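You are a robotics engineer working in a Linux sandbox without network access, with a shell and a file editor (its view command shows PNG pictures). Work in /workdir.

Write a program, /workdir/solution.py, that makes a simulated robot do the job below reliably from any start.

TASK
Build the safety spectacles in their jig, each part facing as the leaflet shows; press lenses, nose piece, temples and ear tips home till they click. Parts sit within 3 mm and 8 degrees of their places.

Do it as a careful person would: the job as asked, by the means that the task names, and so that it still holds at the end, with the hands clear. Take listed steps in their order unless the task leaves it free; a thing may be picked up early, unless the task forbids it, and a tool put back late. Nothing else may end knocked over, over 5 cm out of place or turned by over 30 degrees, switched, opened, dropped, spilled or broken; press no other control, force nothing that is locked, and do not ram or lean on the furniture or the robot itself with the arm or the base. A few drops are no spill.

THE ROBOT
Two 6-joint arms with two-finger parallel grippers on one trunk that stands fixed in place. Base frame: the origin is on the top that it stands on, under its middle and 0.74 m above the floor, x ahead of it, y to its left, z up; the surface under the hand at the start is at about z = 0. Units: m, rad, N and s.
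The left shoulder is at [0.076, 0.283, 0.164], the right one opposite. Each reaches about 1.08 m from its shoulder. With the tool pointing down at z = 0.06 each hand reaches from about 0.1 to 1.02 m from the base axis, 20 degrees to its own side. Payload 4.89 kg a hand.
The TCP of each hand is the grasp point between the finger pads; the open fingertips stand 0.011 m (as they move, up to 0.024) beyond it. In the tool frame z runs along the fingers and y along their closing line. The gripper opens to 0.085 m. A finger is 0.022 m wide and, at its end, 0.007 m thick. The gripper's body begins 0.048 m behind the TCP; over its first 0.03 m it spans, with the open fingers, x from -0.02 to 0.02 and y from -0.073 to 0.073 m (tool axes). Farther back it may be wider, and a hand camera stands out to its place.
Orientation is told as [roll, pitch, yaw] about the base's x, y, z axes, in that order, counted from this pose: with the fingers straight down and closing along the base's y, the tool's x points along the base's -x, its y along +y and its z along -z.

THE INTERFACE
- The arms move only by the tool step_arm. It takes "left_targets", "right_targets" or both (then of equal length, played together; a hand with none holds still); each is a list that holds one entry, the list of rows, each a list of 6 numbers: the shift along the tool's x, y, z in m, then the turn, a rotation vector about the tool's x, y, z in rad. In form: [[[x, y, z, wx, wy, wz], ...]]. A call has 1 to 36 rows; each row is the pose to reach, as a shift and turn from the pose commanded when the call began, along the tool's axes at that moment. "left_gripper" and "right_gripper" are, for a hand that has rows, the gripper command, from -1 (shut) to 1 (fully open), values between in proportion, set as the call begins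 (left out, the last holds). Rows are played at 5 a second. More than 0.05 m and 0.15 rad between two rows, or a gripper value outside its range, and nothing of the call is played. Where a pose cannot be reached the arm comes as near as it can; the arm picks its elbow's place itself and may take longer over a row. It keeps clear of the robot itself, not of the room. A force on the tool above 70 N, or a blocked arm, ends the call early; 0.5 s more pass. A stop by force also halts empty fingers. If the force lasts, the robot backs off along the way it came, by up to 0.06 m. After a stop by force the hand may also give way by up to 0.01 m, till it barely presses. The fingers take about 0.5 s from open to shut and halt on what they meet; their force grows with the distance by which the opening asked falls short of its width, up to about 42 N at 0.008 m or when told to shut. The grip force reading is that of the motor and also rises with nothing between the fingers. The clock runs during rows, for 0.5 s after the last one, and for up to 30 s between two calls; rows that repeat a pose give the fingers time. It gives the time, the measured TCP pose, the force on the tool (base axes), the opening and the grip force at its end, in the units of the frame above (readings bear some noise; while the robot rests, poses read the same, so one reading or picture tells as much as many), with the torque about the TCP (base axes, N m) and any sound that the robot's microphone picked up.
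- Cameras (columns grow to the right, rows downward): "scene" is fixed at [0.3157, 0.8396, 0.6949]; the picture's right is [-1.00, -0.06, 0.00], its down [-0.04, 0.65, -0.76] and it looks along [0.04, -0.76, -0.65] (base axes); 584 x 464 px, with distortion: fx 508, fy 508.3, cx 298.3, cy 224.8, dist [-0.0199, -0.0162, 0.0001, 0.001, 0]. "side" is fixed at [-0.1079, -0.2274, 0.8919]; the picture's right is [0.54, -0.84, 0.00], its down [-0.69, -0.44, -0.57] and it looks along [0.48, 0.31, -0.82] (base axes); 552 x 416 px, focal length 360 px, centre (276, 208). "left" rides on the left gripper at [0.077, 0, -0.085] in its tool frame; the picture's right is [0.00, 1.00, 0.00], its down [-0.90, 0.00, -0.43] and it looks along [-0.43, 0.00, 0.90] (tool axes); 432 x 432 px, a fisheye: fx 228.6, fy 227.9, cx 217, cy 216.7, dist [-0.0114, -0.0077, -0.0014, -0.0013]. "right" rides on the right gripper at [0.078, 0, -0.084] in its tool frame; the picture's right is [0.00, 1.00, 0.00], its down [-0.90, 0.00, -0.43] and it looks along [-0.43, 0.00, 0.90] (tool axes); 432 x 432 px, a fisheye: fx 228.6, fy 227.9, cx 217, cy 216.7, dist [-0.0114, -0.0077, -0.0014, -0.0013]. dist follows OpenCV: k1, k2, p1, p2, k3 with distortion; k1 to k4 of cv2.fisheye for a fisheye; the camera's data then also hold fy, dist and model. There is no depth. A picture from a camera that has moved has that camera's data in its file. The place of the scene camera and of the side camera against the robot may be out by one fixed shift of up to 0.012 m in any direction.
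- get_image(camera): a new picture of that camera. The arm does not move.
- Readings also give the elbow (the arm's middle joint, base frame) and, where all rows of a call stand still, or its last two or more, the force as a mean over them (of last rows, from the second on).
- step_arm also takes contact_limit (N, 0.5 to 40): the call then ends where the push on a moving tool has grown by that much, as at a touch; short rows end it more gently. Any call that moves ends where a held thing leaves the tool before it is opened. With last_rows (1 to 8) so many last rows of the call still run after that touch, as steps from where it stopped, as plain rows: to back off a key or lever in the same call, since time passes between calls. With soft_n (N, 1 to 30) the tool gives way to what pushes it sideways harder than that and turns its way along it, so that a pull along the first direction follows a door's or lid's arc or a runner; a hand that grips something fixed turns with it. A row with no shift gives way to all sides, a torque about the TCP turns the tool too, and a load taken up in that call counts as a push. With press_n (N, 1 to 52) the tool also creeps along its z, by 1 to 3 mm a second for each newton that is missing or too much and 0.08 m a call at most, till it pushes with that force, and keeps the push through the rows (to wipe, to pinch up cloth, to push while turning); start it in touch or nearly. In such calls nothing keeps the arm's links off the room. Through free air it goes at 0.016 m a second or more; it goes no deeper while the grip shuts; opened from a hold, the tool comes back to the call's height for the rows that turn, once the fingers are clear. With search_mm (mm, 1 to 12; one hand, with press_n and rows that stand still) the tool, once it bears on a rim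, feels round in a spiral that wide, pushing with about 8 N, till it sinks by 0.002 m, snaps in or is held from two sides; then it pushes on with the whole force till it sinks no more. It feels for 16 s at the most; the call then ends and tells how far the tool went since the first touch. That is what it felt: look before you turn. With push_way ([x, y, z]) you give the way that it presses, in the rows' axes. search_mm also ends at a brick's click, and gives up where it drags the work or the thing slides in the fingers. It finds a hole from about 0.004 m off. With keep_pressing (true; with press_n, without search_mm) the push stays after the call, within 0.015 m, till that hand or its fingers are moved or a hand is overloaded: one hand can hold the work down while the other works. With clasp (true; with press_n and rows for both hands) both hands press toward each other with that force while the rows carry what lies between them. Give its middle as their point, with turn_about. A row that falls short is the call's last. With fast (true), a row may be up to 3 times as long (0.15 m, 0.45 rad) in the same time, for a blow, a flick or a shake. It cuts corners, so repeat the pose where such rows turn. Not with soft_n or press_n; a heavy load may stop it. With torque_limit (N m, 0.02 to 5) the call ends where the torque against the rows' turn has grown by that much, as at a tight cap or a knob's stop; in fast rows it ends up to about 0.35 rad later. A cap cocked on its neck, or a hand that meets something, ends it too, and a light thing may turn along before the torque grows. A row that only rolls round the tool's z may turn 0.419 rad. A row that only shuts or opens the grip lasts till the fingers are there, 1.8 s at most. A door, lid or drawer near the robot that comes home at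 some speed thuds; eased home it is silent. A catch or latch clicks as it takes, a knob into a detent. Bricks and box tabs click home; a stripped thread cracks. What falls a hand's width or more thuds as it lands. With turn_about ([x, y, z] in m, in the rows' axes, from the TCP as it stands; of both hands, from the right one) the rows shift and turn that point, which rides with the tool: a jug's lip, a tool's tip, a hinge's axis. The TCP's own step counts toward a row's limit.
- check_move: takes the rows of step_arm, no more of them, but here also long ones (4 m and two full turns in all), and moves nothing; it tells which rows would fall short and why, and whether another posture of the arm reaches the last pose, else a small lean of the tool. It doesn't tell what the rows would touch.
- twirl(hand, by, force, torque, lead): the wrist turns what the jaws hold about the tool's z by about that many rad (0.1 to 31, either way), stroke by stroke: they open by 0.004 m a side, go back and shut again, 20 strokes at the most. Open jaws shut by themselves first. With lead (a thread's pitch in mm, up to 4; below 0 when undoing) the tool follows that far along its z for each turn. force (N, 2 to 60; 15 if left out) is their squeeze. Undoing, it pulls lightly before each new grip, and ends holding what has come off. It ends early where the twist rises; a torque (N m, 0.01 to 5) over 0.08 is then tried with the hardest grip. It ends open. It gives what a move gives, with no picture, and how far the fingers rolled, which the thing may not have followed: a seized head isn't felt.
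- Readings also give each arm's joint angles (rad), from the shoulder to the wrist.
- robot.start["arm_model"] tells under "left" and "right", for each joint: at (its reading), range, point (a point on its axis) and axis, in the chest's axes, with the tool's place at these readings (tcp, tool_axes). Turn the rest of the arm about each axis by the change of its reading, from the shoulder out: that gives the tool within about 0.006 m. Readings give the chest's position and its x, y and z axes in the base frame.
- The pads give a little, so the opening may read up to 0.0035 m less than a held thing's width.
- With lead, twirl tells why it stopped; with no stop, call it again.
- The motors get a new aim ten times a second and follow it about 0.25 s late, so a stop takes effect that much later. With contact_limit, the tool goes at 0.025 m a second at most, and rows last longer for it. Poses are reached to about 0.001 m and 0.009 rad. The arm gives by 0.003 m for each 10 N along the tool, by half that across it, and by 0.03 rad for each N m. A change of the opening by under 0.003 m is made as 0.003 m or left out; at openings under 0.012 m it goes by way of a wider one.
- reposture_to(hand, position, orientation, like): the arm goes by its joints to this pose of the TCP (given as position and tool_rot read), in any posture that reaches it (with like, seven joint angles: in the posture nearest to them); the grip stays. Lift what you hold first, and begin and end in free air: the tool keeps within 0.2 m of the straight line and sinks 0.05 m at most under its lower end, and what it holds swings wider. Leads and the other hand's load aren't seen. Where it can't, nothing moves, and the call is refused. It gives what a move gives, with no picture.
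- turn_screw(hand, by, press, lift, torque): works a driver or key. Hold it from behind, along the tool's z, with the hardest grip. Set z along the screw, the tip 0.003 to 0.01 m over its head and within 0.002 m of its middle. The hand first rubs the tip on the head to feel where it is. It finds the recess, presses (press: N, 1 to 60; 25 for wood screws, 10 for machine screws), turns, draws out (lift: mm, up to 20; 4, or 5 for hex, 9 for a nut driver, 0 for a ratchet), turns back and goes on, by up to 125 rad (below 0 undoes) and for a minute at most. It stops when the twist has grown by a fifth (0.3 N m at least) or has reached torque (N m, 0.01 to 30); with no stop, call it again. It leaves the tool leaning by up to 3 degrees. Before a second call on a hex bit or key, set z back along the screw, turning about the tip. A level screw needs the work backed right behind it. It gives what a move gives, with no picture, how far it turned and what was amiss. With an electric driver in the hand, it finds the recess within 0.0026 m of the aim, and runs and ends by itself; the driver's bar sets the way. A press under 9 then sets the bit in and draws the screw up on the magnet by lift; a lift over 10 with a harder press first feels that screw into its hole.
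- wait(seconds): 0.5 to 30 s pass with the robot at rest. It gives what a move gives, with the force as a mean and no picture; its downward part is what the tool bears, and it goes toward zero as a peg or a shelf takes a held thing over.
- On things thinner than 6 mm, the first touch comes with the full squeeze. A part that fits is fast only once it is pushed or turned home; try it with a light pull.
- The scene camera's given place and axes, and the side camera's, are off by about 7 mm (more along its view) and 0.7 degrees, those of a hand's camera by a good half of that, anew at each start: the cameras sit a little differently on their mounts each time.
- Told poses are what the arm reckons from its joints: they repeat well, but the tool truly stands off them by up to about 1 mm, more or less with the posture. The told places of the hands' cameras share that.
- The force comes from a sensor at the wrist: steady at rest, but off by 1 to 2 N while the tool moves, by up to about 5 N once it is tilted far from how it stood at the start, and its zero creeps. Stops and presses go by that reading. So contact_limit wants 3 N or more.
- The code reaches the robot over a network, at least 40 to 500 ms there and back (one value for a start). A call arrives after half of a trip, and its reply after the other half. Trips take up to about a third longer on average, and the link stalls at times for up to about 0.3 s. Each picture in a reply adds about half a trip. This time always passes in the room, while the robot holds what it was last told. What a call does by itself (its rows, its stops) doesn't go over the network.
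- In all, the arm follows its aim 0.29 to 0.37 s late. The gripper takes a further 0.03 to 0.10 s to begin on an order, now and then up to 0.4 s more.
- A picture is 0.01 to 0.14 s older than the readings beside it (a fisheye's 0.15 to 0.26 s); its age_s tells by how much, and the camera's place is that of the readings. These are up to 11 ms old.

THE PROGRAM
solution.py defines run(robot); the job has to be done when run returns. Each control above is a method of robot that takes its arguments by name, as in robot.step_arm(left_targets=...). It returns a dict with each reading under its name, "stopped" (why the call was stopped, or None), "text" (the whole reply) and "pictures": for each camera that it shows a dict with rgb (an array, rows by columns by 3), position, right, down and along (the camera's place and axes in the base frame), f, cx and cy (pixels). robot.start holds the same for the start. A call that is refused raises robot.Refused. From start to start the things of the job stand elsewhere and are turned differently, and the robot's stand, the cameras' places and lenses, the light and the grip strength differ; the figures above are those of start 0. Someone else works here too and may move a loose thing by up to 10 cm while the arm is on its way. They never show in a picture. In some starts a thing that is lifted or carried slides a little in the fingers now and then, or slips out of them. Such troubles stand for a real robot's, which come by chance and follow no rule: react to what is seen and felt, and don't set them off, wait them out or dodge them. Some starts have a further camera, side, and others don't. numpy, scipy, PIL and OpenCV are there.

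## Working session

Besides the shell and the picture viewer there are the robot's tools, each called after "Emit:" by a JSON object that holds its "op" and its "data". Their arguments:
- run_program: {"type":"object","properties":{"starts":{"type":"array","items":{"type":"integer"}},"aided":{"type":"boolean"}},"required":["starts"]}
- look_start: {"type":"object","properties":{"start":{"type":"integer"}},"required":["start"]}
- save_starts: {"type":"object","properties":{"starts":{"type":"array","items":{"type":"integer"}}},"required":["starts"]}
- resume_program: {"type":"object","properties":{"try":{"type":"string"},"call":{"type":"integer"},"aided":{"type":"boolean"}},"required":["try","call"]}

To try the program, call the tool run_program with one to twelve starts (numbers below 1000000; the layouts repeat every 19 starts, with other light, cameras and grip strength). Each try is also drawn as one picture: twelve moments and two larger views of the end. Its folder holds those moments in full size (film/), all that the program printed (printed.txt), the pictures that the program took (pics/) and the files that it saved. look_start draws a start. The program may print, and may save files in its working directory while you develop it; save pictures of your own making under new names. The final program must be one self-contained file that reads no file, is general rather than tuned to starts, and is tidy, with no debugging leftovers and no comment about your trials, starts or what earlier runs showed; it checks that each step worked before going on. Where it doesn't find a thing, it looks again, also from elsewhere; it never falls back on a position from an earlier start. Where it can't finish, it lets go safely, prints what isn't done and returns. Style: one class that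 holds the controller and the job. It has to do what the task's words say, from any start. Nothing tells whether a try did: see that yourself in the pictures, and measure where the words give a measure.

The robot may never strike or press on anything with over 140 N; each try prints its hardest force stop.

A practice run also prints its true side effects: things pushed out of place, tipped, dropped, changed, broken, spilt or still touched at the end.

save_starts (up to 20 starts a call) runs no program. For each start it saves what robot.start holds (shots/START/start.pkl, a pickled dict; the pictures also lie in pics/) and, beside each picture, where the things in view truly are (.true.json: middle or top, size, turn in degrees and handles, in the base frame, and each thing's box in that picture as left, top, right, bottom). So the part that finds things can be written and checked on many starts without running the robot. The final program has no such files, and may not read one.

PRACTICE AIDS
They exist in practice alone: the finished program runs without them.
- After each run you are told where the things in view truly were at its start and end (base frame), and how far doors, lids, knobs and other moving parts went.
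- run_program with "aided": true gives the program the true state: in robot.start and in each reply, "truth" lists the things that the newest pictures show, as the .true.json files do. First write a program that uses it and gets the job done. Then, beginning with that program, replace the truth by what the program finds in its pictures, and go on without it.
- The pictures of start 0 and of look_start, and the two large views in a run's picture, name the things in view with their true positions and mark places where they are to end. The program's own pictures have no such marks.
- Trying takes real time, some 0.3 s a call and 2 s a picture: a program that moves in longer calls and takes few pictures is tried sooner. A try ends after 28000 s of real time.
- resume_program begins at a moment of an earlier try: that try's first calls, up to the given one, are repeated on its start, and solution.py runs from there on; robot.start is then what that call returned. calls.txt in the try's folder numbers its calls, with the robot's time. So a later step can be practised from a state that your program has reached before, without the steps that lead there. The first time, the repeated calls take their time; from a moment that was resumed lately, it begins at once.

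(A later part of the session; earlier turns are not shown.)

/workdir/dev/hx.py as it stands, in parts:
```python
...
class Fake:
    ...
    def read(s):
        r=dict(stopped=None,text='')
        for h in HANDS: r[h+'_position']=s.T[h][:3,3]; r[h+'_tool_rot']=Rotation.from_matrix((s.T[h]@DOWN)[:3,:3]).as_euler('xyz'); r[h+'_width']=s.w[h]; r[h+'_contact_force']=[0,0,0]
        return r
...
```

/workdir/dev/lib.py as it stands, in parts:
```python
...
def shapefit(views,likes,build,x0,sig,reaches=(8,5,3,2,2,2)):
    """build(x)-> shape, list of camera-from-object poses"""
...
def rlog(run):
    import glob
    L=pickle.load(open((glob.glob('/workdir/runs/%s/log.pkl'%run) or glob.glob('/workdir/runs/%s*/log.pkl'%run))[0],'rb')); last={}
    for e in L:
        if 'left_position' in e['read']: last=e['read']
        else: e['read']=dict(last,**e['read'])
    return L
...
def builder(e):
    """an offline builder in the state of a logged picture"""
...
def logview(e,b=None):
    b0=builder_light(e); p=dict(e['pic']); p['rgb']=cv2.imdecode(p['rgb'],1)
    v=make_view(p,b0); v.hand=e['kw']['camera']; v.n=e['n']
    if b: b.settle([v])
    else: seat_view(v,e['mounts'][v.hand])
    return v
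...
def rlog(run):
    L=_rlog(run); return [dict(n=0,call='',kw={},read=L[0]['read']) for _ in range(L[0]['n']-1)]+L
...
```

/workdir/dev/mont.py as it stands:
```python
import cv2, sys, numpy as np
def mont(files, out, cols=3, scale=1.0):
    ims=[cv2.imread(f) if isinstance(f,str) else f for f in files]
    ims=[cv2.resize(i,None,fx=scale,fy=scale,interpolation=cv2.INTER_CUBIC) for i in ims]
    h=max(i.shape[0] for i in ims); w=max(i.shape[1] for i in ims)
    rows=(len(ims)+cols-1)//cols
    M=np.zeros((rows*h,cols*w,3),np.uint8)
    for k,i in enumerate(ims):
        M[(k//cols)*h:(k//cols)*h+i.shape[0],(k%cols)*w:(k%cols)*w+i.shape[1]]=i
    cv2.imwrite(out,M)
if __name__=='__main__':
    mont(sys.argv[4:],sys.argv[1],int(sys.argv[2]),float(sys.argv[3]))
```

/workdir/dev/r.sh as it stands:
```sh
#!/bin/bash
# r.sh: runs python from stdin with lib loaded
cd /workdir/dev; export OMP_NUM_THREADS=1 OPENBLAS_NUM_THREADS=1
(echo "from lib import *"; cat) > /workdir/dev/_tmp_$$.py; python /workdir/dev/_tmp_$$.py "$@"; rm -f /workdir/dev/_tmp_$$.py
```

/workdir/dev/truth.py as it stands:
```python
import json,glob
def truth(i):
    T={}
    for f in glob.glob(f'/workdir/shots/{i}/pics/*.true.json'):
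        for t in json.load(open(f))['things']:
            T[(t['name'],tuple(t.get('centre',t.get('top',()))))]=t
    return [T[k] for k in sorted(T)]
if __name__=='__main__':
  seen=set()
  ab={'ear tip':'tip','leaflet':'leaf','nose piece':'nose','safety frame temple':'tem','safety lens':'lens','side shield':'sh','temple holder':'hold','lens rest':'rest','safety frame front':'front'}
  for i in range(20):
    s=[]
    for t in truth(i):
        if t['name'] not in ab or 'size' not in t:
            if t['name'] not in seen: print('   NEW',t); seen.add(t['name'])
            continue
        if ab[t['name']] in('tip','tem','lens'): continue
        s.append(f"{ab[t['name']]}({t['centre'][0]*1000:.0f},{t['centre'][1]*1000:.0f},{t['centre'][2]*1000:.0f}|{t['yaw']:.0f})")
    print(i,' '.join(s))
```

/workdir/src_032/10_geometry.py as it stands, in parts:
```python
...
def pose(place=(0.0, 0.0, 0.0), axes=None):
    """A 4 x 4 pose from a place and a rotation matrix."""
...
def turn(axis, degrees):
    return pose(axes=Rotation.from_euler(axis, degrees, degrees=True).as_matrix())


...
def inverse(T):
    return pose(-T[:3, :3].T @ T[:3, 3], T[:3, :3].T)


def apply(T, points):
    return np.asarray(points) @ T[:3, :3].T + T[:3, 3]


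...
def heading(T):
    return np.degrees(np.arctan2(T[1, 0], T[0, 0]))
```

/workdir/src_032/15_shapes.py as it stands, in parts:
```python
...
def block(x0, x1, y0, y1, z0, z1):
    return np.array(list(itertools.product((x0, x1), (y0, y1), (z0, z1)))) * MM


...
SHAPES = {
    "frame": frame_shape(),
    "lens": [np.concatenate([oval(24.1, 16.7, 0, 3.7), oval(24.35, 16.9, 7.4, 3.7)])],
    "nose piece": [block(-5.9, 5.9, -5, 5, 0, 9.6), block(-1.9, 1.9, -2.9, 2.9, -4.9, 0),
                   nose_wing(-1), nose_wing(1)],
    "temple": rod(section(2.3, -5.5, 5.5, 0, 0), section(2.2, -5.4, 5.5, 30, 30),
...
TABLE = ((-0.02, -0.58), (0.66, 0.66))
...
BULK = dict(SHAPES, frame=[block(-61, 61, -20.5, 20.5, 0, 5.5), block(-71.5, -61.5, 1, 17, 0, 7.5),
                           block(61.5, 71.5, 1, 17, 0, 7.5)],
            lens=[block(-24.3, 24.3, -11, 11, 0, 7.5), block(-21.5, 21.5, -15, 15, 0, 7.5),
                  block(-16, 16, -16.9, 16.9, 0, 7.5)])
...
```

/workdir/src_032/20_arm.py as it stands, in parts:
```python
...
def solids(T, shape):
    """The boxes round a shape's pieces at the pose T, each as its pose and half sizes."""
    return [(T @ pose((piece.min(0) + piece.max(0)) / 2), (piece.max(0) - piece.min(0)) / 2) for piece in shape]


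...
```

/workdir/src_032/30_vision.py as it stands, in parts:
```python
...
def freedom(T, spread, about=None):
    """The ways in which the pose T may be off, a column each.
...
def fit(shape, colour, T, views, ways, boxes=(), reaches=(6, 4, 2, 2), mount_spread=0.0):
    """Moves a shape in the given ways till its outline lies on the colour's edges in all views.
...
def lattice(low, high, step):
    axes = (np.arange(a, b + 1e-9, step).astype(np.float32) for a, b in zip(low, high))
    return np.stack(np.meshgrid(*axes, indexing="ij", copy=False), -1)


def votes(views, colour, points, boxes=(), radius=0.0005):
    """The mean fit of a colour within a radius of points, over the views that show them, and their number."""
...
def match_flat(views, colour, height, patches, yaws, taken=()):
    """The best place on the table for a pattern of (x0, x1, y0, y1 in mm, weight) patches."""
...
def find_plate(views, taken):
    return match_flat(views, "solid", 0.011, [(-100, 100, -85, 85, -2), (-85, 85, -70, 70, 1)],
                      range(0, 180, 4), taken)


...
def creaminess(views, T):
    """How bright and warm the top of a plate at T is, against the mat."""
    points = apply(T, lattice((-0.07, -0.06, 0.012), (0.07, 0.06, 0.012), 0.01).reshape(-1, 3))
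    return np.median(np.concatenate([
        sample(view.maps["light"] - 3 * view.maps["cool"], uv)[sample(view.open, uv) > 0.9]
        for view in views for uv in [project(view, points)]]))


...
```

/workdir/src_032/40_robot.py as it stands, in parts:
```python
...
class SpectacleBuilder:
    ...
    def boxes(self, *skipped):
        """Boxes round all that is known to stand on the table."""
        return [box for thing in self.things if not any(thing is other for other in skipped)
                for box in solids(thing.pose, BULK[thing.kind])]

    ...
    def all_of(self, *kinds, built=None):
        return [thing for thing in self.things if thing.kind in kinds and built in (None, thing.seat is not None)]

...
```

View /workdir/v/a.png

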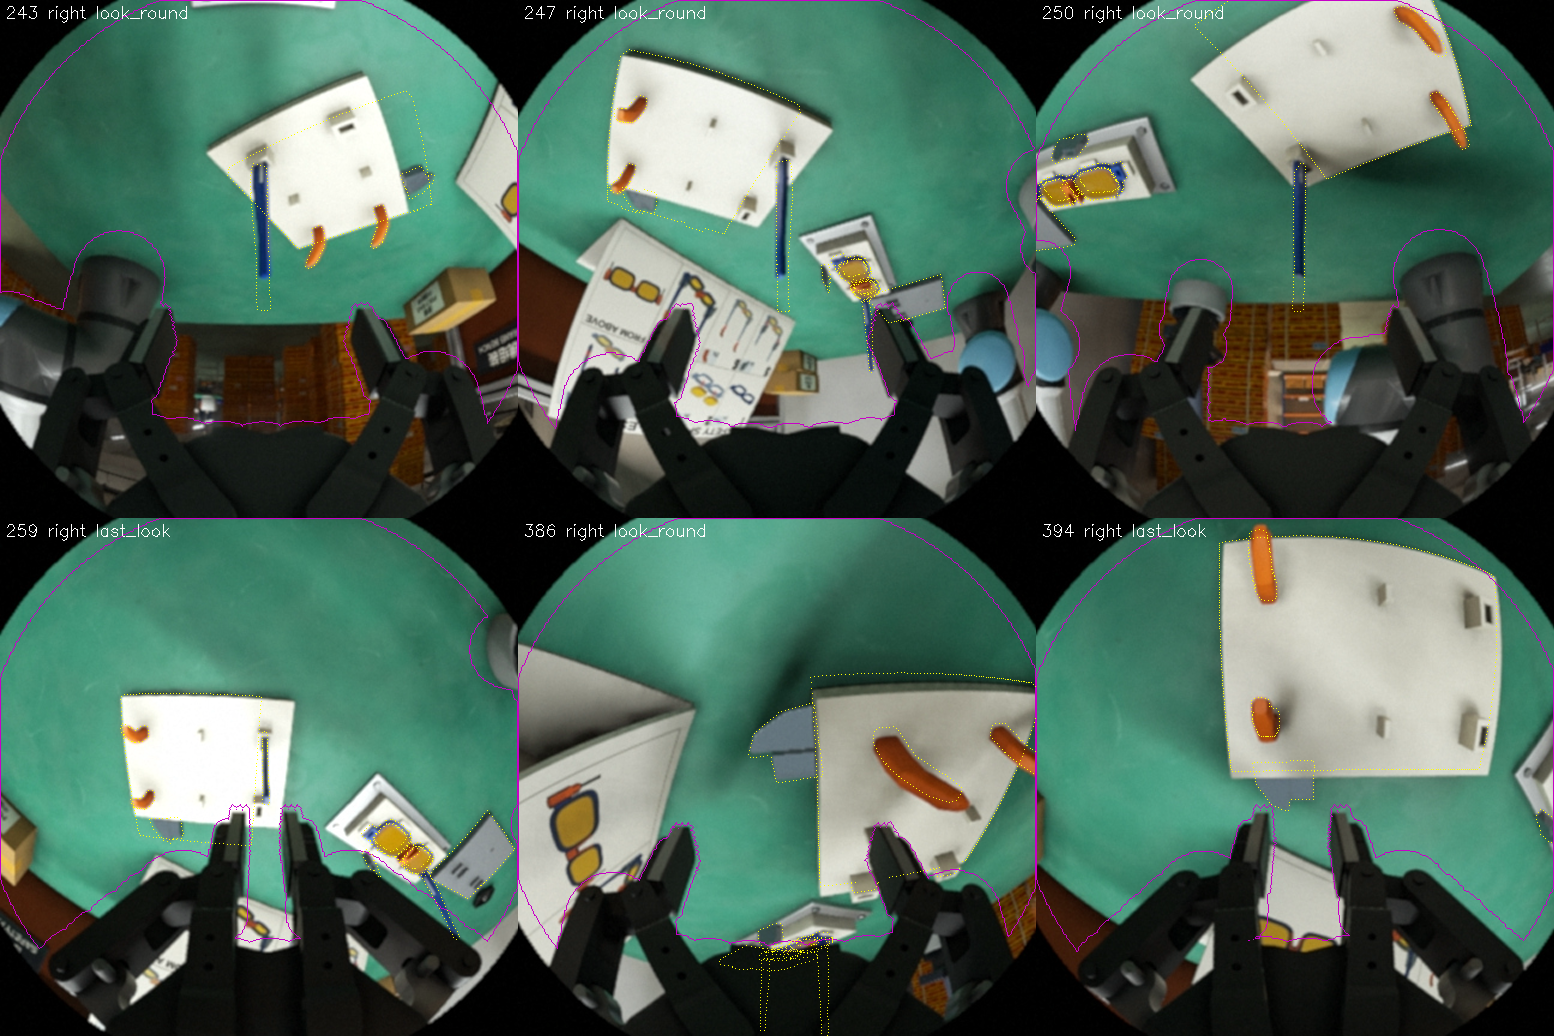

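```bash
cd /workdir/dev; ./r.sh <<'E'
import glob,os
for d in sorted(glob.glob('/workdir/runs/032_start*')+glob.glob('/workdir/runs/027_start*')+glob.glob('/workdir/runs/028_start*')+glob.glob('/workdir/runs/031_start*')):
    run=os.path.basename(d); L=rlog(run); P=[e for e in L if 'pic' in e]; out=[]; seen=None
    for e in P:
        if 'examine' not in e['where']: continue
        key=[t['pose'][0,3] for t in e['things'] if t['kind']=='holder']
        if key==seen: continue
        seen=key
        for k,n in (('holder','temple holder'),('lens rest','lens rest')):
            tr=[x for q in P if q['n']<=e['n'] for x in q['read']['truth'] if x['name']==n][-1:]
            T=[t['pose'] for t in e['things'] if t['kind']==k][0]
            if tr:
                d=norm(T[:2,3]-tr[0]['centre'][:2])*1000; a=(heading(T)-tr[0]['yaw']+180)%360-180
                if d>2.5 or abs(a)>1.2: out.append('%d %s %.0fmm %.1fdeg'%(e['n'],k,d,a))
    if out: print(run,out)
L=rlog('032_start120'); P=[e for e in L[:70] if 'pic' in e][:16]; b=builder([e for e in L if 'pic' in e and 'examine' in e['where']][0]); V=[logview(e,b) for e in P]
pts=lattice((*TABLE[0],.011),(*TABLE[1],.011),.003)[:,:,0]; sh,c=votes(V,'solid',pts,radius=0)
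im=cv2.resize(np.uint8(255*sh),None,fx=2.5,fy=2.5,interpolation=cv2.INTER_NEAREST); im=cv2.cvtColor(im,cv2.COLOR_GRAY2BGR)
def box(T,half,col):
    p=apply(T,[(sx*half[0],sy*half[1],0) for sx,sy in((1,1),(1,-1),(-1,-1),(-1,1))])[:,:2]; cv2.polylines(im,[np.int32(((p-TABLE[0])/.003*2.5)[:,::-1])],True,col,1)
lf=b.all_of('leaflet')[0]
for T,h in solids(b.jig.pose,BULK['jig'][:1])+solids(lf.pose@turn('x',27),[block(-220,220,0,400,0,1)]): box(T,h,(0,0,255))
box(b.all_of('holder')[0].pose,(.085,.07),(0,200,0)); cv2.imwrite('../v/a.png',im)
E
```

```text
027_start15 ['64 holder 5mm -0.4deg']
027_start16 ['63 holder 3mm 0.2deg']
027_start17 ['70 holder 3mm -0.4deg']
027_start18 ['67 holder 4mm -0.4deg']
027_start22 ['68 holder 4mm -0.0deg', '294 holder 3mm -0.1deg']
027_start4 ['72 holder 3mm 0.7deg']
027_start7 ['67 holder 4mm 0.1deg']Traceback (most recent call last):
  File "/workdir/dev/_tmp_8129.py", line 4, in <module>
    run=os.path.basename(d); L=rlog(run); P=[e for e in L if 'pic' in e]; out=[]; seen=None
                               ~~~~^^^^^
  File "/workdir/dev/lib.py", line 89, in rlog
    L=_rlog(run); return [dict(n=0,call='',kw={},read=L[0]['read']) for _ in range(L[0]['n']-1)]+L
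  File "/workdir/dev/lib.py", line 54, in rlog
    L=pickle.load(open((glob.glob('/workdir/runs/%s/log.pkl'%run) or glob.glob('/workdir/runs/%s*/log.pkl'%run))[0],'rb')); last={}
                       ~~~~~~~~~~~~~~~~~~~~~~~~~~~~~~~~~~~~~~~~~~~~~~~~~~~~~~~~~~~~~~~~~~~~~~~~~~~~~~~~~~~~~~~~~^^^
IndexError: list index out of range
```

View /workdir/v/a.png

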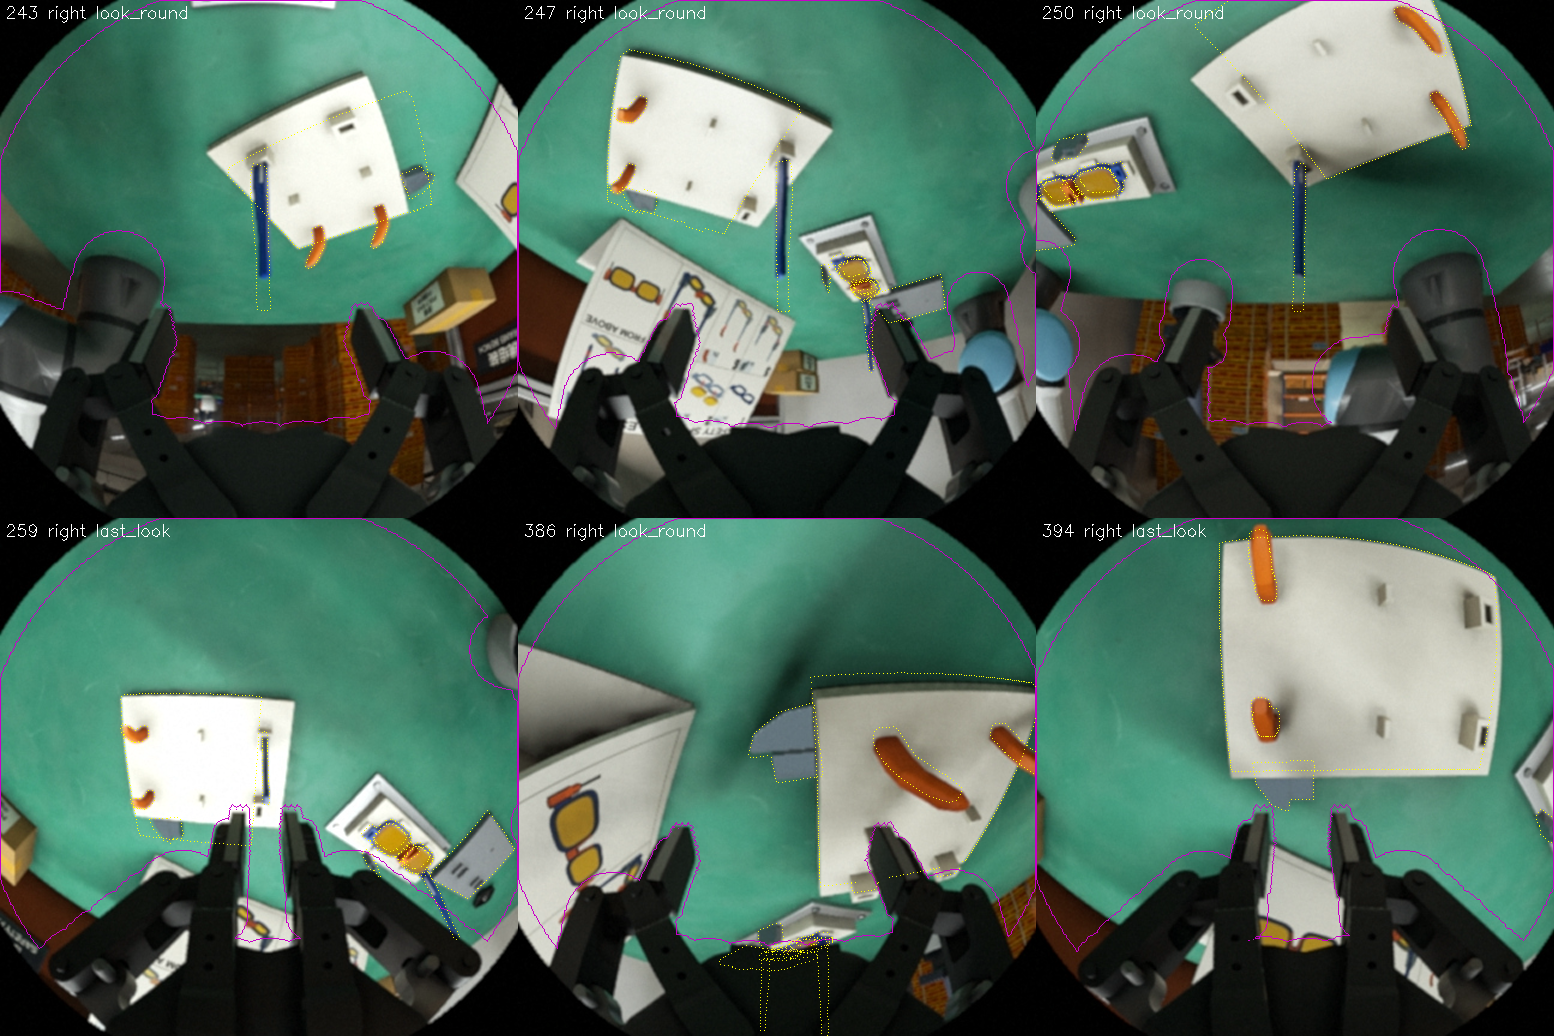

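```bash
cd /workdir/dev; ls ../runs/*/log.pkl | sed 's/.*runs.//; s/_start.*//' | uniq -c | tr '\n' ' '; df -h /workdir | tail -1; ./r.sh <<'E'
import glob,os
for d in sorted(glob.glob('/workdir/runs/03*_start*/log.pkl')+glob.glob('/workdir/runs/028_start*/log.pkl')):
    run=d.split('/')[-2]; L=rlog(run); P=[e for e in L if 'pic' in e]; out=[]; seen=None
    for e in P:
        if 'examine' not in e['where']: continue
        key=[t['pose'][0,3] for t in e['things'] if t['kind']=='holder']
        if key==seen: continue
        seen=key
        for k,n in (('holder','temple holder'),('lens rest','lens rest')):
            tr=[x for q in P if q['n']<=e['n'] for x in q['read'].get('truth') or [] if x['name']==n][-1:]
            T=[t['pose'] for t in e['things'] if t['kind']==k][0]
            if tr:
                d=norm(T[:2,3]-tr[0]['centre'][:2])*1000; a=(heading(T)-tr[0]['yaw']+180)%360-180
                if d>2.5 or abs(a)>1.2: out.append('%d %s %.0fmm %.1fdeg'%(e['n'],k,d,a))
    if out: print(run,out)
L=rlog('032_start120'); P=[e for e in L[:70] if 'pic' in e][:16]; b=builder([e for e in L if 'pic' in e and 'examine' in e['where']][0]); V=[logview(e,b) for e in P]
pts=lattice((*TABLE[0],.011),(*TABLE[1],.011),.003)[:,:,0]; sh,c=votes(V,'solid',pts,radius=0)
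im=cv2.resize(np.uint8(255*sh),None,fx=2.5,fy=2.5,interpolation=cv2.INTER_NEAREST); im=cv2.cvtColor(im,cv2.COLOR_GRAY2BGR)
def box(T,half,col):
    p=apply(T,[(sx*half[0],sy*half[1],0) for sx,sy in((1,1),(1,-1),(-1,-1),(-1,1))])[:,:2]; cv2.polylines(im,[np.int32(((p-TABLE[0])/.003*2.5)[:,::-1])],True,col,1)
lf=b.all_of('leaflet')[0]
for T,h in solids(b.jig.pose,BULK['jig'][:1])+solids(lf.pose@turn('x',27),[block(-220,220,0,400,0,1)]): box(T,h,(0,0,255))
box(b.all_of('holder')[0].pose,(.085,.07),(0,200,0)); cv2.imwrite('../v/a.png',im)
E
```

```text
      1 002       1 003       1 004       7 005       1 007       1 008       1 009       1 010       1 011       1 012       1 013       1 014       1 015       1 016       1 017       1 018       3 019       4 020       6 023      10 024       1 025      12 026      11 027      12 028       1 029       1 030      12 031      12 032 /dev/vda        252G  4.2G   77G   6% /
028_start0 ['64 holder 3mm 0.5deg']
028_start1 ['69 holder 3mm 0.2deg', '218 holder 3mm 0.3deg']
028_start12 ['70 holder 3mm -0.4deg']
028_start2 ['69 holder 4mm -0.7deg']
028_start3 ['73 holder 3mm -0.0deg']
028_start7 ['67 holder 4mm 0.0deg']
028_start8 ['63 holder 6mm -0.2deg']
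031_start1 ['69 holder 3mm 0.2deg', '607 holder 3mm 0.2deg']
031_start15 ['64 holder 5mm -0.4deg']
031_start16 ['63 holder 3mm 0.2deg']
031_start17 ['70 holder 3mm -0.4deg']
031_start18 ['67 holder 4mm -0.3deg']
031_start2 ['69 holder 4mm -0.6deg']
031_start4 ['73 holder 3mm 0.4deg']
031_start7 ['67 holder 4mm 0.0deg']
032_start118 ['73 holder 483mm -25.7deg']
032_start120 ['67 holder 23mm -90.0deg', '302 holder 3mm 0.3deg']
032_start121 ['73 holder 3mm -0.2deg']
032_start126 ['68 holder 3mm 0.1deg']
```

View /workdir/v/a.png

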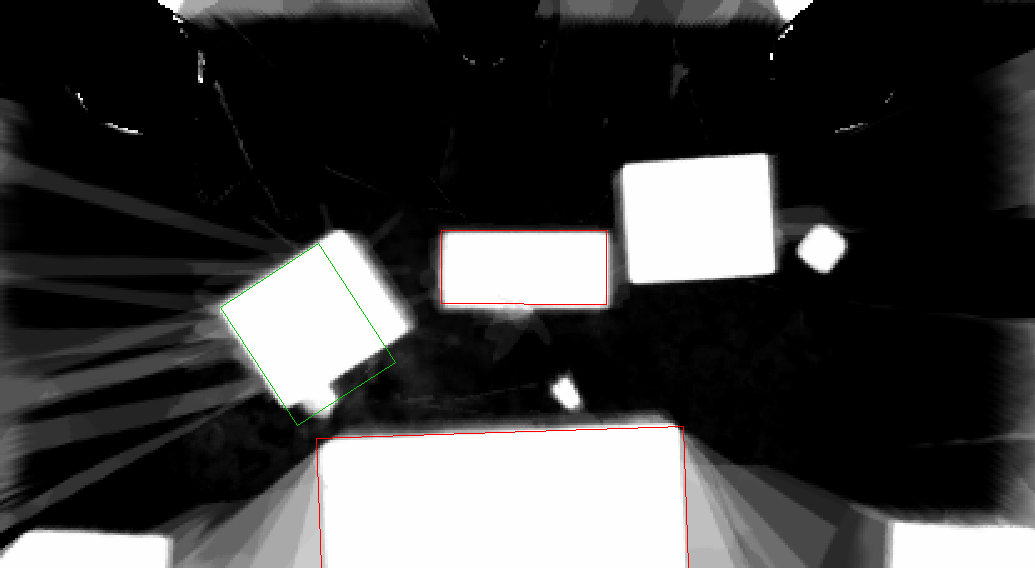

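```bash
cd /workdir/dev; ./r.sh <<'E'
for run in ('032_start120','032_start118'):
    L=rlog(run); P=[e for e in L[:80] if 'pic' in e and 'examine' not in e['where']][:16]; b=builder([e for e in L if 'pic' in e and 'examine' in e['where']][0]); V=[logview(e,b) for e in P]
    print(run,[(t.kind,P3(t.pose)) for t in b.all_of('holder','lens rest')])
    b.things=b.things[:3]; lf=b.all_of('leaflet')[0]
    taken=solids(b.jig.pose,BULK['jig'][:1])+solids(lf.pose@turn('x',27),[block(-220,220,0,400,0,1)])
    for _ in range(3):
        score,T=find_plate(V,taken); f=fit(SHAPES["holder"][:1],"solid",T,V,freedom(T,(5,5,0,0,0,3)),b.boxes())
        alt=match_flat(V,"solid",0.011,[(-100,100,-85,85,-2),(-85,85,-70,70,1)],[heading(T)+90+k for k in(-2,0,2)],taken)
        g=fit(SHAPES["holder"][:1],"solid",alt[1],V,freedom(alt[1],(5,5,0,0,0,3)),b.boxes())
        print('  %.2f %.2f'%(score,f.support),P3(f.pose),'cream %.2f'%creaminess(V,f.pose),'| alt %.2f %.2f'%(alt[0],g.support),P3(g.pose))
        taken+=solids(T,BULK['holder'][:1])
E
```

```text
032_start120 [('lens rest', ([239.9, 257.9, 0.0], np.float64(-85.6), np.float64(0.0))), ('holder', ([381.7, -210.6, 0.0], np.float64(-147.0), np.float64(0.0)))]
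  0.74 0.75 ([239.9, 257.9, 0.0], np.float64(94.4), np.float64(0.0)) cream -0.06 | alt 0.61 0.25 ([253.9, 273.1, 0.0], np.float64(-175.8), np.float64(0.0))
  0.55 0.30 ([381.7, -210.6, 0.0], np.float64(33.0), np.float64(0.0)) cream 0.66 | alt 0.52 0.60 ([360.5, -205.5, 0.0], np.float64(123.1), np.float64(0.0))
  0.30 0.40 ([364.6, -184.3, 0.0], np.float64(32.7), np.float64(0.0)) cream 0.66 | alt 0.25 0.55 ([679.2, 577.6, 0.0], np.float64(89.9), np.float64(0.0))
032_start118 [('lens rest', ([225.3, 335.9, 0.0], np.float64(-94.2), np.float64(0.0))), ('holder', ([590.3, -418.0, 0.0], np.float64(-92.7), np.float64(0.0)))]
  0.74 0.74 ([225.3, 335.9, 0.0], np.float64(85.8), np.float64(0.0)) cream 0.05 | alt 0.59 0.31 ([241.9, 350.2, 0.0], np.float64(175.6), np.float64(0.0))
  0.63 0.26 ([193.2, -137.8, 0.0], np.float64(23.6), np.float64(0.0)) cream 0.64 | alt 0.62 0.54 ([184.1, -155.9, 0.0], np.float64(113.5), np.float64(0.0))
  0.52 0.46 ([590.3, -418.0, 0.0], np.float64(87.3), np.float64(0.0)) cream 2.11 | alt 0.51 0.52 ([595.1, 613.4, 0.0], np.float64(177.0), np.float64(0.0))
```

```bash
cd /workdir/dev; ./r.sh <<'E'
L=rlog('032_start120')
e=[e for e in L if 'pic' in e][0]
print([x for x in e['read']['truth'] if x['name'] in('temple holder','lens rest','sealed poly bag box')])
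import lib
for run in ('032_start120','032_start124','032_start130','032_start132','032_start121'):
    L=rlog(run); P=[e for e in L if 'pic' in e and 'examine' in e['where'] and 170<e['n']<260]; b=builder(P[0]); V=[logview(e,b) for e in P if e['kw']['camera']=='right'][-6:]
    tr=[x for q in P for x in q['read']['truth'] if x['name']=='temple holder'][0]; T0=pose([*tr['centre'][:2],0])@turn('z',tr['yaw'])
    if not V: continue
    def build(x): return [block(x[0],x[1],x[2],x[3],0,x[4])],[inverse(v.camera)@T0@turn('z',x[5]) for v in V]
    print(run,np.round(shapefit(V,[v.maps['solid'] for v in V],build,[-85,85,-70,70,12,0],[5,5,5,5,3,1],(10,8,5,3,2,2))[0],1))
E
```

```text
[{'name': 'lens rest', 'centre': [0.239, 0.258, 0.011], 'size': [0.17, 0.14, 0.021], 'yaw': -86.0, 'tilt': 0, 'foot_top_z': [0.0, 0.021]}, {'name': 'sealed poly bag box', 'centre': [0.68, -0.47, 0.035], 'size': [0.17, 0.12, 0.07], 'yaw': -93.0, 'tilt': 0, 'foot_top_z': [0.0, 0.07]}]
median px 0.2763562615885777 n 1369 of 1775
032_start120 [-82.8  85.7 -67.5  71.2  13.5  -0. ]
median px 0.22470826740609404 n 698 of 861
032_start124 [-83.6  83.9 -67.4  70.9  13.   -0.3]
median px 0.19373614206349257 n 742 of 958
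032_start130 [-86.   82.6 -69.1  68.8  13.1   0.2]
median px 0.36421446113332245 n 1467 of 1950
032_start132 [-85.3  82.7 -68.8  68.8  13.8  -0.3]
median px 0.22418140179899018 n 781 of 983
032_start121 [-82.2  85.7 -68.7  69.2  13.3  -0.1]
```

```bash
cd /workdir/dev; cat > plates.py <<'E'
from lib import *
import glob
from truth import truth
PAT={'old':[(-100,100,-85,85,-2),(-85,85,-70,70,1)],'new':[(-104,104,-89,89,-1.5),(-91,91,-76,76,0),(-85,85,-70,70,1)]}
files=sorted(f for p in sys.argv[1:] for f in glob.glob('/workdir/runs/%s_start*/log.pkl'%p))
for d in files:
    run=d.split('/')[-2]; L=rlog(run); P=[e for e in L if 'pic' in e]
    b=builder([e for e in P if 'examine' in e['where']][0]); V=[logview(e,b) for e in P if 'overview' in e['where']][:8]
    b.things=b.things[:3]; lf=b.all_of('leaflet')[0]; out=[]
    taken=solids(b.jig.pose,BULK['jig'][:1])+solids(lf.pose@turn('x',27),[block(-220,220,0,400,0,1)])
    for _ in range(3):
        score,T=match_flat(V,'solid',.011,PAT['new'],range(0,180,4),taken); f=fit(SHAPES["holder"][:1],"solid",T,V,freedom(T,(5,5,0,0,0,3)),b.boxes(),(8,6,4,2,2))
        alt=match_flat(V,"solid",0.011,PAT['new'],[heading(T)+90],taken)
        out.append('%4.0f,%4.0f %.2f/%.2f s%.2f c%5.2f'%(*f.pose[:2,3]*1000,score,alt[0],f.support,creaminess(V,f.pose)))
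        taken+=solids(T,BULK['holder'][:1])
    print(run[:3]+run[9:].ljust(4),' | '.join(out),flush=True)
E
export OMP_NUM_THREADS=1; python plates.py 032 027 > /tmp/p1.txt 2>&1 & python plates.py 028 031 > /tmp/p2.txt 2>&1; wait; cat /tmp/p1.txt /tmp/p2.txt
```

```text
02710    321, 266 0.97/0.66 s0.74 c 0.02 |  373,-174 0.87/0.64 s0.70 c 0.62 |  680, 579 0.28/0.20 s0.68 c 1.78
02713    316, 307 0.95/0.65 s0.73 c 0.06 |  207,-114 0.93/0.67 s0.61 c 0.60 |  669,-432 0.25/0.19 s0.16 c 1.43
02714    257, 220 0.97/0.66 s0.75 c 0.05 |  239,-238 0.90/0.65 s0.69 c 0.62 |  679, 530 0.29/0.20 s0.68 c 1.32
02715    249, 213 0.98/0.66 s0.76 c-0.04 |  189,-241 0.95/0.66 s0.67 c 0.67 |  679, 529 0.30/0.21 s0.64 c 1.61
02716    306, 329 0.97/0.65 s0.72 c-0.02 |  339,-119 0.93/0.65 s0.67 c 0.62 |  672,-433 0.25/0.20 s0.15 c 1.93
02717    174, 222 0.99/0.67 s0.79 c-0.09 |  243,-260 0.92/0.66 s0.71 c 0.82 |  630, 530 0.54/0.44 s0.54 c 1.70
02718    203, 221 0.98/0.66 s0.76 c-0.02 |  347,-249 0.87/0.65 s0.73 c 0.60 |  679, 529 0.30/0.20 s0.64 c 1.44
02722    206, 195 0.97/0.66 s0.71 c-0.11 |  380,-220 0.90/0.64 s0.74 c 0.67 |  678, 530 0.31/0.21 s0.67 c 1.43
0274     224, 336 0.97/0.65 s0.75 c 0.03 |  184,-158 0.91/0.68 s0.60 c 0.57 |  589,-421 0.68/0.59 s0.42 c 1.81
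0275     194, 278 0.97/0.66 s0.79 c-0.07 |  201,-228 0.93/0.67 s0.70 c 0.83 |  581, 579 0.75/0.60 s0.56 c 1.95
0277     257, 326 0.94/0.67 s0.79 c-0.02 |  292,-148 0.91/0.67 s0.73 c 0.82 |  691,-419 0.24/0.20 s0.53 c 1.46
032118   226, 337 0.96/0.65 s0.76 c 0.03 |  184,-156 0.91/0.70 s0.61 c 0.69 |  590,-418 0.68/0.59 s0.47 c 2.12
032119   194, 278 0.97/0.65 s0.76 c-0.05 |  200,-229 0.93/0.67 s0.69 c 0.74 |  581, 580 0.76/0.61 s0.54 c 1.93
032120   240, 257 0.96/0.67 s0.76 c-0.05 |  361,-206 0.85/0.69 s0.62 c 0.66 |  681, 577 0.28/0.19 s0.69 c 1.76
032121   255, 325 0.95/0.66 s0.83 c-0.03 |  291,-149 0.93/0.65 s0.65 c 0.76 |  689,-420 0.26/0.20 s0.51 c 1.96
032122   310, 266 0.96/0.66 s0.71 c 0.10 |  158,-208 0.94/0.67 s0.73 c 0.65 |  628, 580 0.58/0.45 s0.58 c 1.90
032123   306, 219 0.96/0.66 s0.79 c 0.05 |  244,-253 0.92/0.67 s0.73 c 0.67 |  679, 529 0.29/0.20 s0.65 c 1.35
032124   322, 266 0.96/0.66 s0.72 c 0.04 |  373,-173 0.87/0.64 s0.70 c 0.68 |  680, 579 0.28/0.20 s0.70 c 1.75
032126   203, 231 0.98/0.66 s0.74 c-0.04 |  254,-231 0.87/0.65 s0.63 c 0.57 |  630, 528 0.54/0.44 s0.52 c 1.61
032127   315, 306 0.95/0.66 s0.75 c 0.04 |  208,-116 0.94/0.67 s0.67 c 0.73 |  671,-431 0.24/0.20 s0.14 c 1.60
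032129   251, 213 0.98/0.67 s0.75 c-0.04 |  190,-241 0.94/0.66 s0.70 c 0.57 |  681, 528 0.29/0.20 s0.64 c 1.65
032130   306, 330 0.98/0.65 s0.74 c 0.02 |  338,-118 0.92/0.65 s0.67 c 0.74 |  672,-431 0.25/0.20 s0.15 c 1.84
032132   204, 221 0.99/0.66 s0.79 c-0.03 |  348,-248 0.89/0.65 s0.76 c 0.69 |  678, 531 0.29/0.20 s0.63 c 1.58
0280     305, 368 0.97/0.66 s0.79 c 0.03 |  326,-104 0.91/0.66 s0.61 c 0.66 |  690,-371 0.25/0.18 s0.49 c 0.65
0281     388, 156 0.96/0.66 s0.71 c 0.16 |  402,-256 0.89/0.65 s0.76 c 0.70 |  678, 480 0.30/0.21 s0.55 c 1.48
02811    198, 230 0.98/0.66 s0.76 c-0.03 |  269,-231 0.90/0.64 s0.68 c 0.55 |  630, 529 0.53/0.43 s0.53 c 1.78
02812    202, 232 0.98/0.67 s0.79 c-0.03 |  251,-230 0.88/0.67 s0.67 c 0.79 |  629, 530 0.55/0.45 s0.52 c 1.71
02813    316, 307 0.95/0.65 s0.73 c 0.06 |  208,-114 0.93/0.67 s0.61 c 0.60 |  669,-432 0.25/0.19 s0.16 c 1.38
0282     307, 276 0.97/0.66 s0.77 c 0.06 |  278,-192 0.92/0.66 s0.70 c 0.78 |  629, 579 0.59/0.46 s0.59 c 1.84
0283     207, 194 0.98/0.67 s0.69 c-0.08 |  383,-218 0.90/0.66 s0.75 c 0.66 |  680, 527 0.29/0.19 s0.65 c 1.19
0285     194, 278 0.97/0.66 s0.81 c-0.07 |  201,-228 0.93/0.67 s0.70 c 0.83 |  581, 579 0.75/0.60 s0.56 c 1.94
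0286     239, 260 0.97/0.66 s0.76 c-0.05 |  358,-203 0.85/0.67 s0.64 c 0.55 |  689,-469 0.27/0.23 s0.60 c 1.85
0287     257, 326 0.94/0.67 s0.79 c-0.03 |  292,-148 0.92/0.67 s0.73 c 0.82 |  691,-419 0.24/0.21 s0.52 c 1.49
0288     310, 265 0.96/0.67 s0.72 c 0.06 |  158,-208 0.94/0.68 s0.73 c 0.70 |  629, 579 0.53/0.40 s0.56 c 1.86
0289     307, 219 0.96/0.66 s0.79 c 0.04 |  245,-252 0.91/0.67 s0.69 c 0.57 |  680, 529 0.29/0.19 s0.63 c 1.44
0311     388, 157 0.96/0.66 s0.70 c 0.16 |  402,-256 0.89/0.65 s0.75 c 0.70 |  678, 480 0.31/0.21 s0.57 c 1.52
03110    321, 266 0.97/0.66 s0.75 c 0.02 |  373,-174 0.87/0.64 s0.70 c 0.63 |  679, 579 0.28/0.21 s0.69 c 1.75
03111    198, 230 0.99/0.66 s0.76 c-0.03 |  269,-231 0.91/0.64 s0.68 c 0.55 |  630, 529 0.54/0.44 s0.53 c 1.80
03114    257, 220 0.97/0.66 s0.75 c 0.05 |  239,-238 0.90/0.65 s0.71 c 0.62 |  679, 530 0.29/0.20 s0.68 c 1.30
03115    249, 213 0.98/0.66 s0.73 c-0.05 |  189,-241 0.95/0.66 s0.67 c 0.67 |  679, 529 0.30/0.21 s0.64 c 1.61
03116    306, 329 0.97/0.65 s0.73 c-0.02 |  339,-119 0.93/0.65 s0.67 c 0.62 |  672,-432 0.25/0.20 s0.15 c 1.92
03117    173, 222 0.99/0.67 s0.79 c-0.09 |  244,-260 0.92/0.65 s0.71 c 0.82 |  629, 530 0.53/0.44 s0.54 c 1.70
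03118    203, 221 0.98/0.66 s0.76 c-0.01 |  347,-249 0.87/0.66 s0.73 c 0.60 |  679, 529 0.30/0.21 s0.62 c 1.46
03119    305, 370 0.96/0.66 s0.78 c-0.01 |  324,-103 0.91/0.67 s0.66 c 0.64 |  684,-362 0.25/0.19 s0.16 c 1.10
0312     308, 276 0.97/0.66 s0.78 c 0.06 |  278,-192 0.92/0.66 s0.70 c 0.78 |  629, 579 0.58/0.46 s0.59 c 1.85
0314     224, 336 0.97/0.65 s0.76 c 0.04 |  184,-158 0.91/0.68 s0.63 c 0.57 |  589,-421 0.68/0.59 s0.40 c 1.82
0317     257, 325 0.94/0.67 s0.80 c-0.03 |  292,-148 0.92/0.67 s0.73 c 0.82 |  691,-419 0.24/0.21 s0.53 c 1.45
```

```bash
cd /workdir/dev; ./r.sh <<'E'
import glob
R=[]
for d in sorted(glob.glob('/workdir/runs/03[12]_start*/log.pkl')+glob.glob('/workdir/runs/028_start*/log.pkl')):
    run=d.split('/')[-2]; L=rlog(run); notes=open(d.replace('log.pkl','notes.txt')).read().split('\n'); kind=None
    for l in notes:
        w=l.split()
        if len(w)>2 and w[1]=='plan': kind=w[2]; h='left' if ' left ' in l else 'right'
        if len(w)>2 and w[1]=='grip':
            n=int(w[0]); k=max(i for i in range(n) if L[i]['call']=='get_image'); 
            if L[n]['read'][h+'_width']<1e-3 or L[n]['read'][h+'_width']>L[n-1]['read'][h+'_width']+.003: continue
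            a,b=L[k-1]['read'],L[n]['read']
            if b[h+'_position'][2]-L[n-1]['read'][h+'_position'][2]<.02: continue
            R.append((a[h+'_contact_force'][2]-b[h+'_contact_force'][2],a.get(h+'_mean force',[0,0,np.nan])[2]-b.get(h+'_mean force',[0,0,np.nan])[2],kind,run,n))
A=np.array([r[:2] for r in R]); print(len(A),np.nanpercentile(A,[0,1,50,90,97],axis=0).round(2).T,np.isnan(A).sum(0))
for r in sorted(R)[-12:]: print(np.round(r[:2],1),r[2:])
# tip heights at first touch
H=[]
for d in sorted(glob.glob('/workdir/runs/0[23]*_start*/notes.txt')):
    kind=None; last=None
    for l in open(d):
        w=l.split()
        if len(w)>2 and w[1]=='plan': kind=w[2]
        if len(w)>2 and w[1]=='peck': last=float(w[-1])
        if len(w)>2 and w[1]=='press' and kind=='ear' and 'snap' in l and last is not None: H.append(last)
print(len(H),np.sort(H)[:12],np.sort(H)[-12:])
E
```

```text
403 [[-0.8  -0.6   0.4   1.08  1.6 ]
 [-0.76 -0.63  0.34  0.84  1.21]] [0 0]
[1.6 1.1] ('temple', '031_start4', 400)
[1.6 1.2] ('temple', '032_start119', 231)
[1.6 1.2] ('side', '028_start8', 755)
[1.7 1.3] ('side', '032_start118', 371)
[1.8 1.3] ('side', '028_start6', 429)
[1.8 1.2] ('lens', '032_start118', 91)
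[2.  1.6] ('lens', '028_start6', 130)
[2.  1.7] ('lens', '028_start8', 331)
[2.5 2.3] ('side', '032_start120', 397)
[2.7 2.5] ('side', '032_start120', 506)
[3.  2.8] ('side', '032_start120', 444)
[4.6 4.4] ('temple', '032_start120', 262)
108 [4.3 4.5 4.6 4.7 4.8 4.8 4.9 4.9 5.  5.  5.2 5.3] [ 9.7  9.7  9.7  9.8 10.1 10.1 10.4 10.5 10.6 10.9 11.2 11.9]
```

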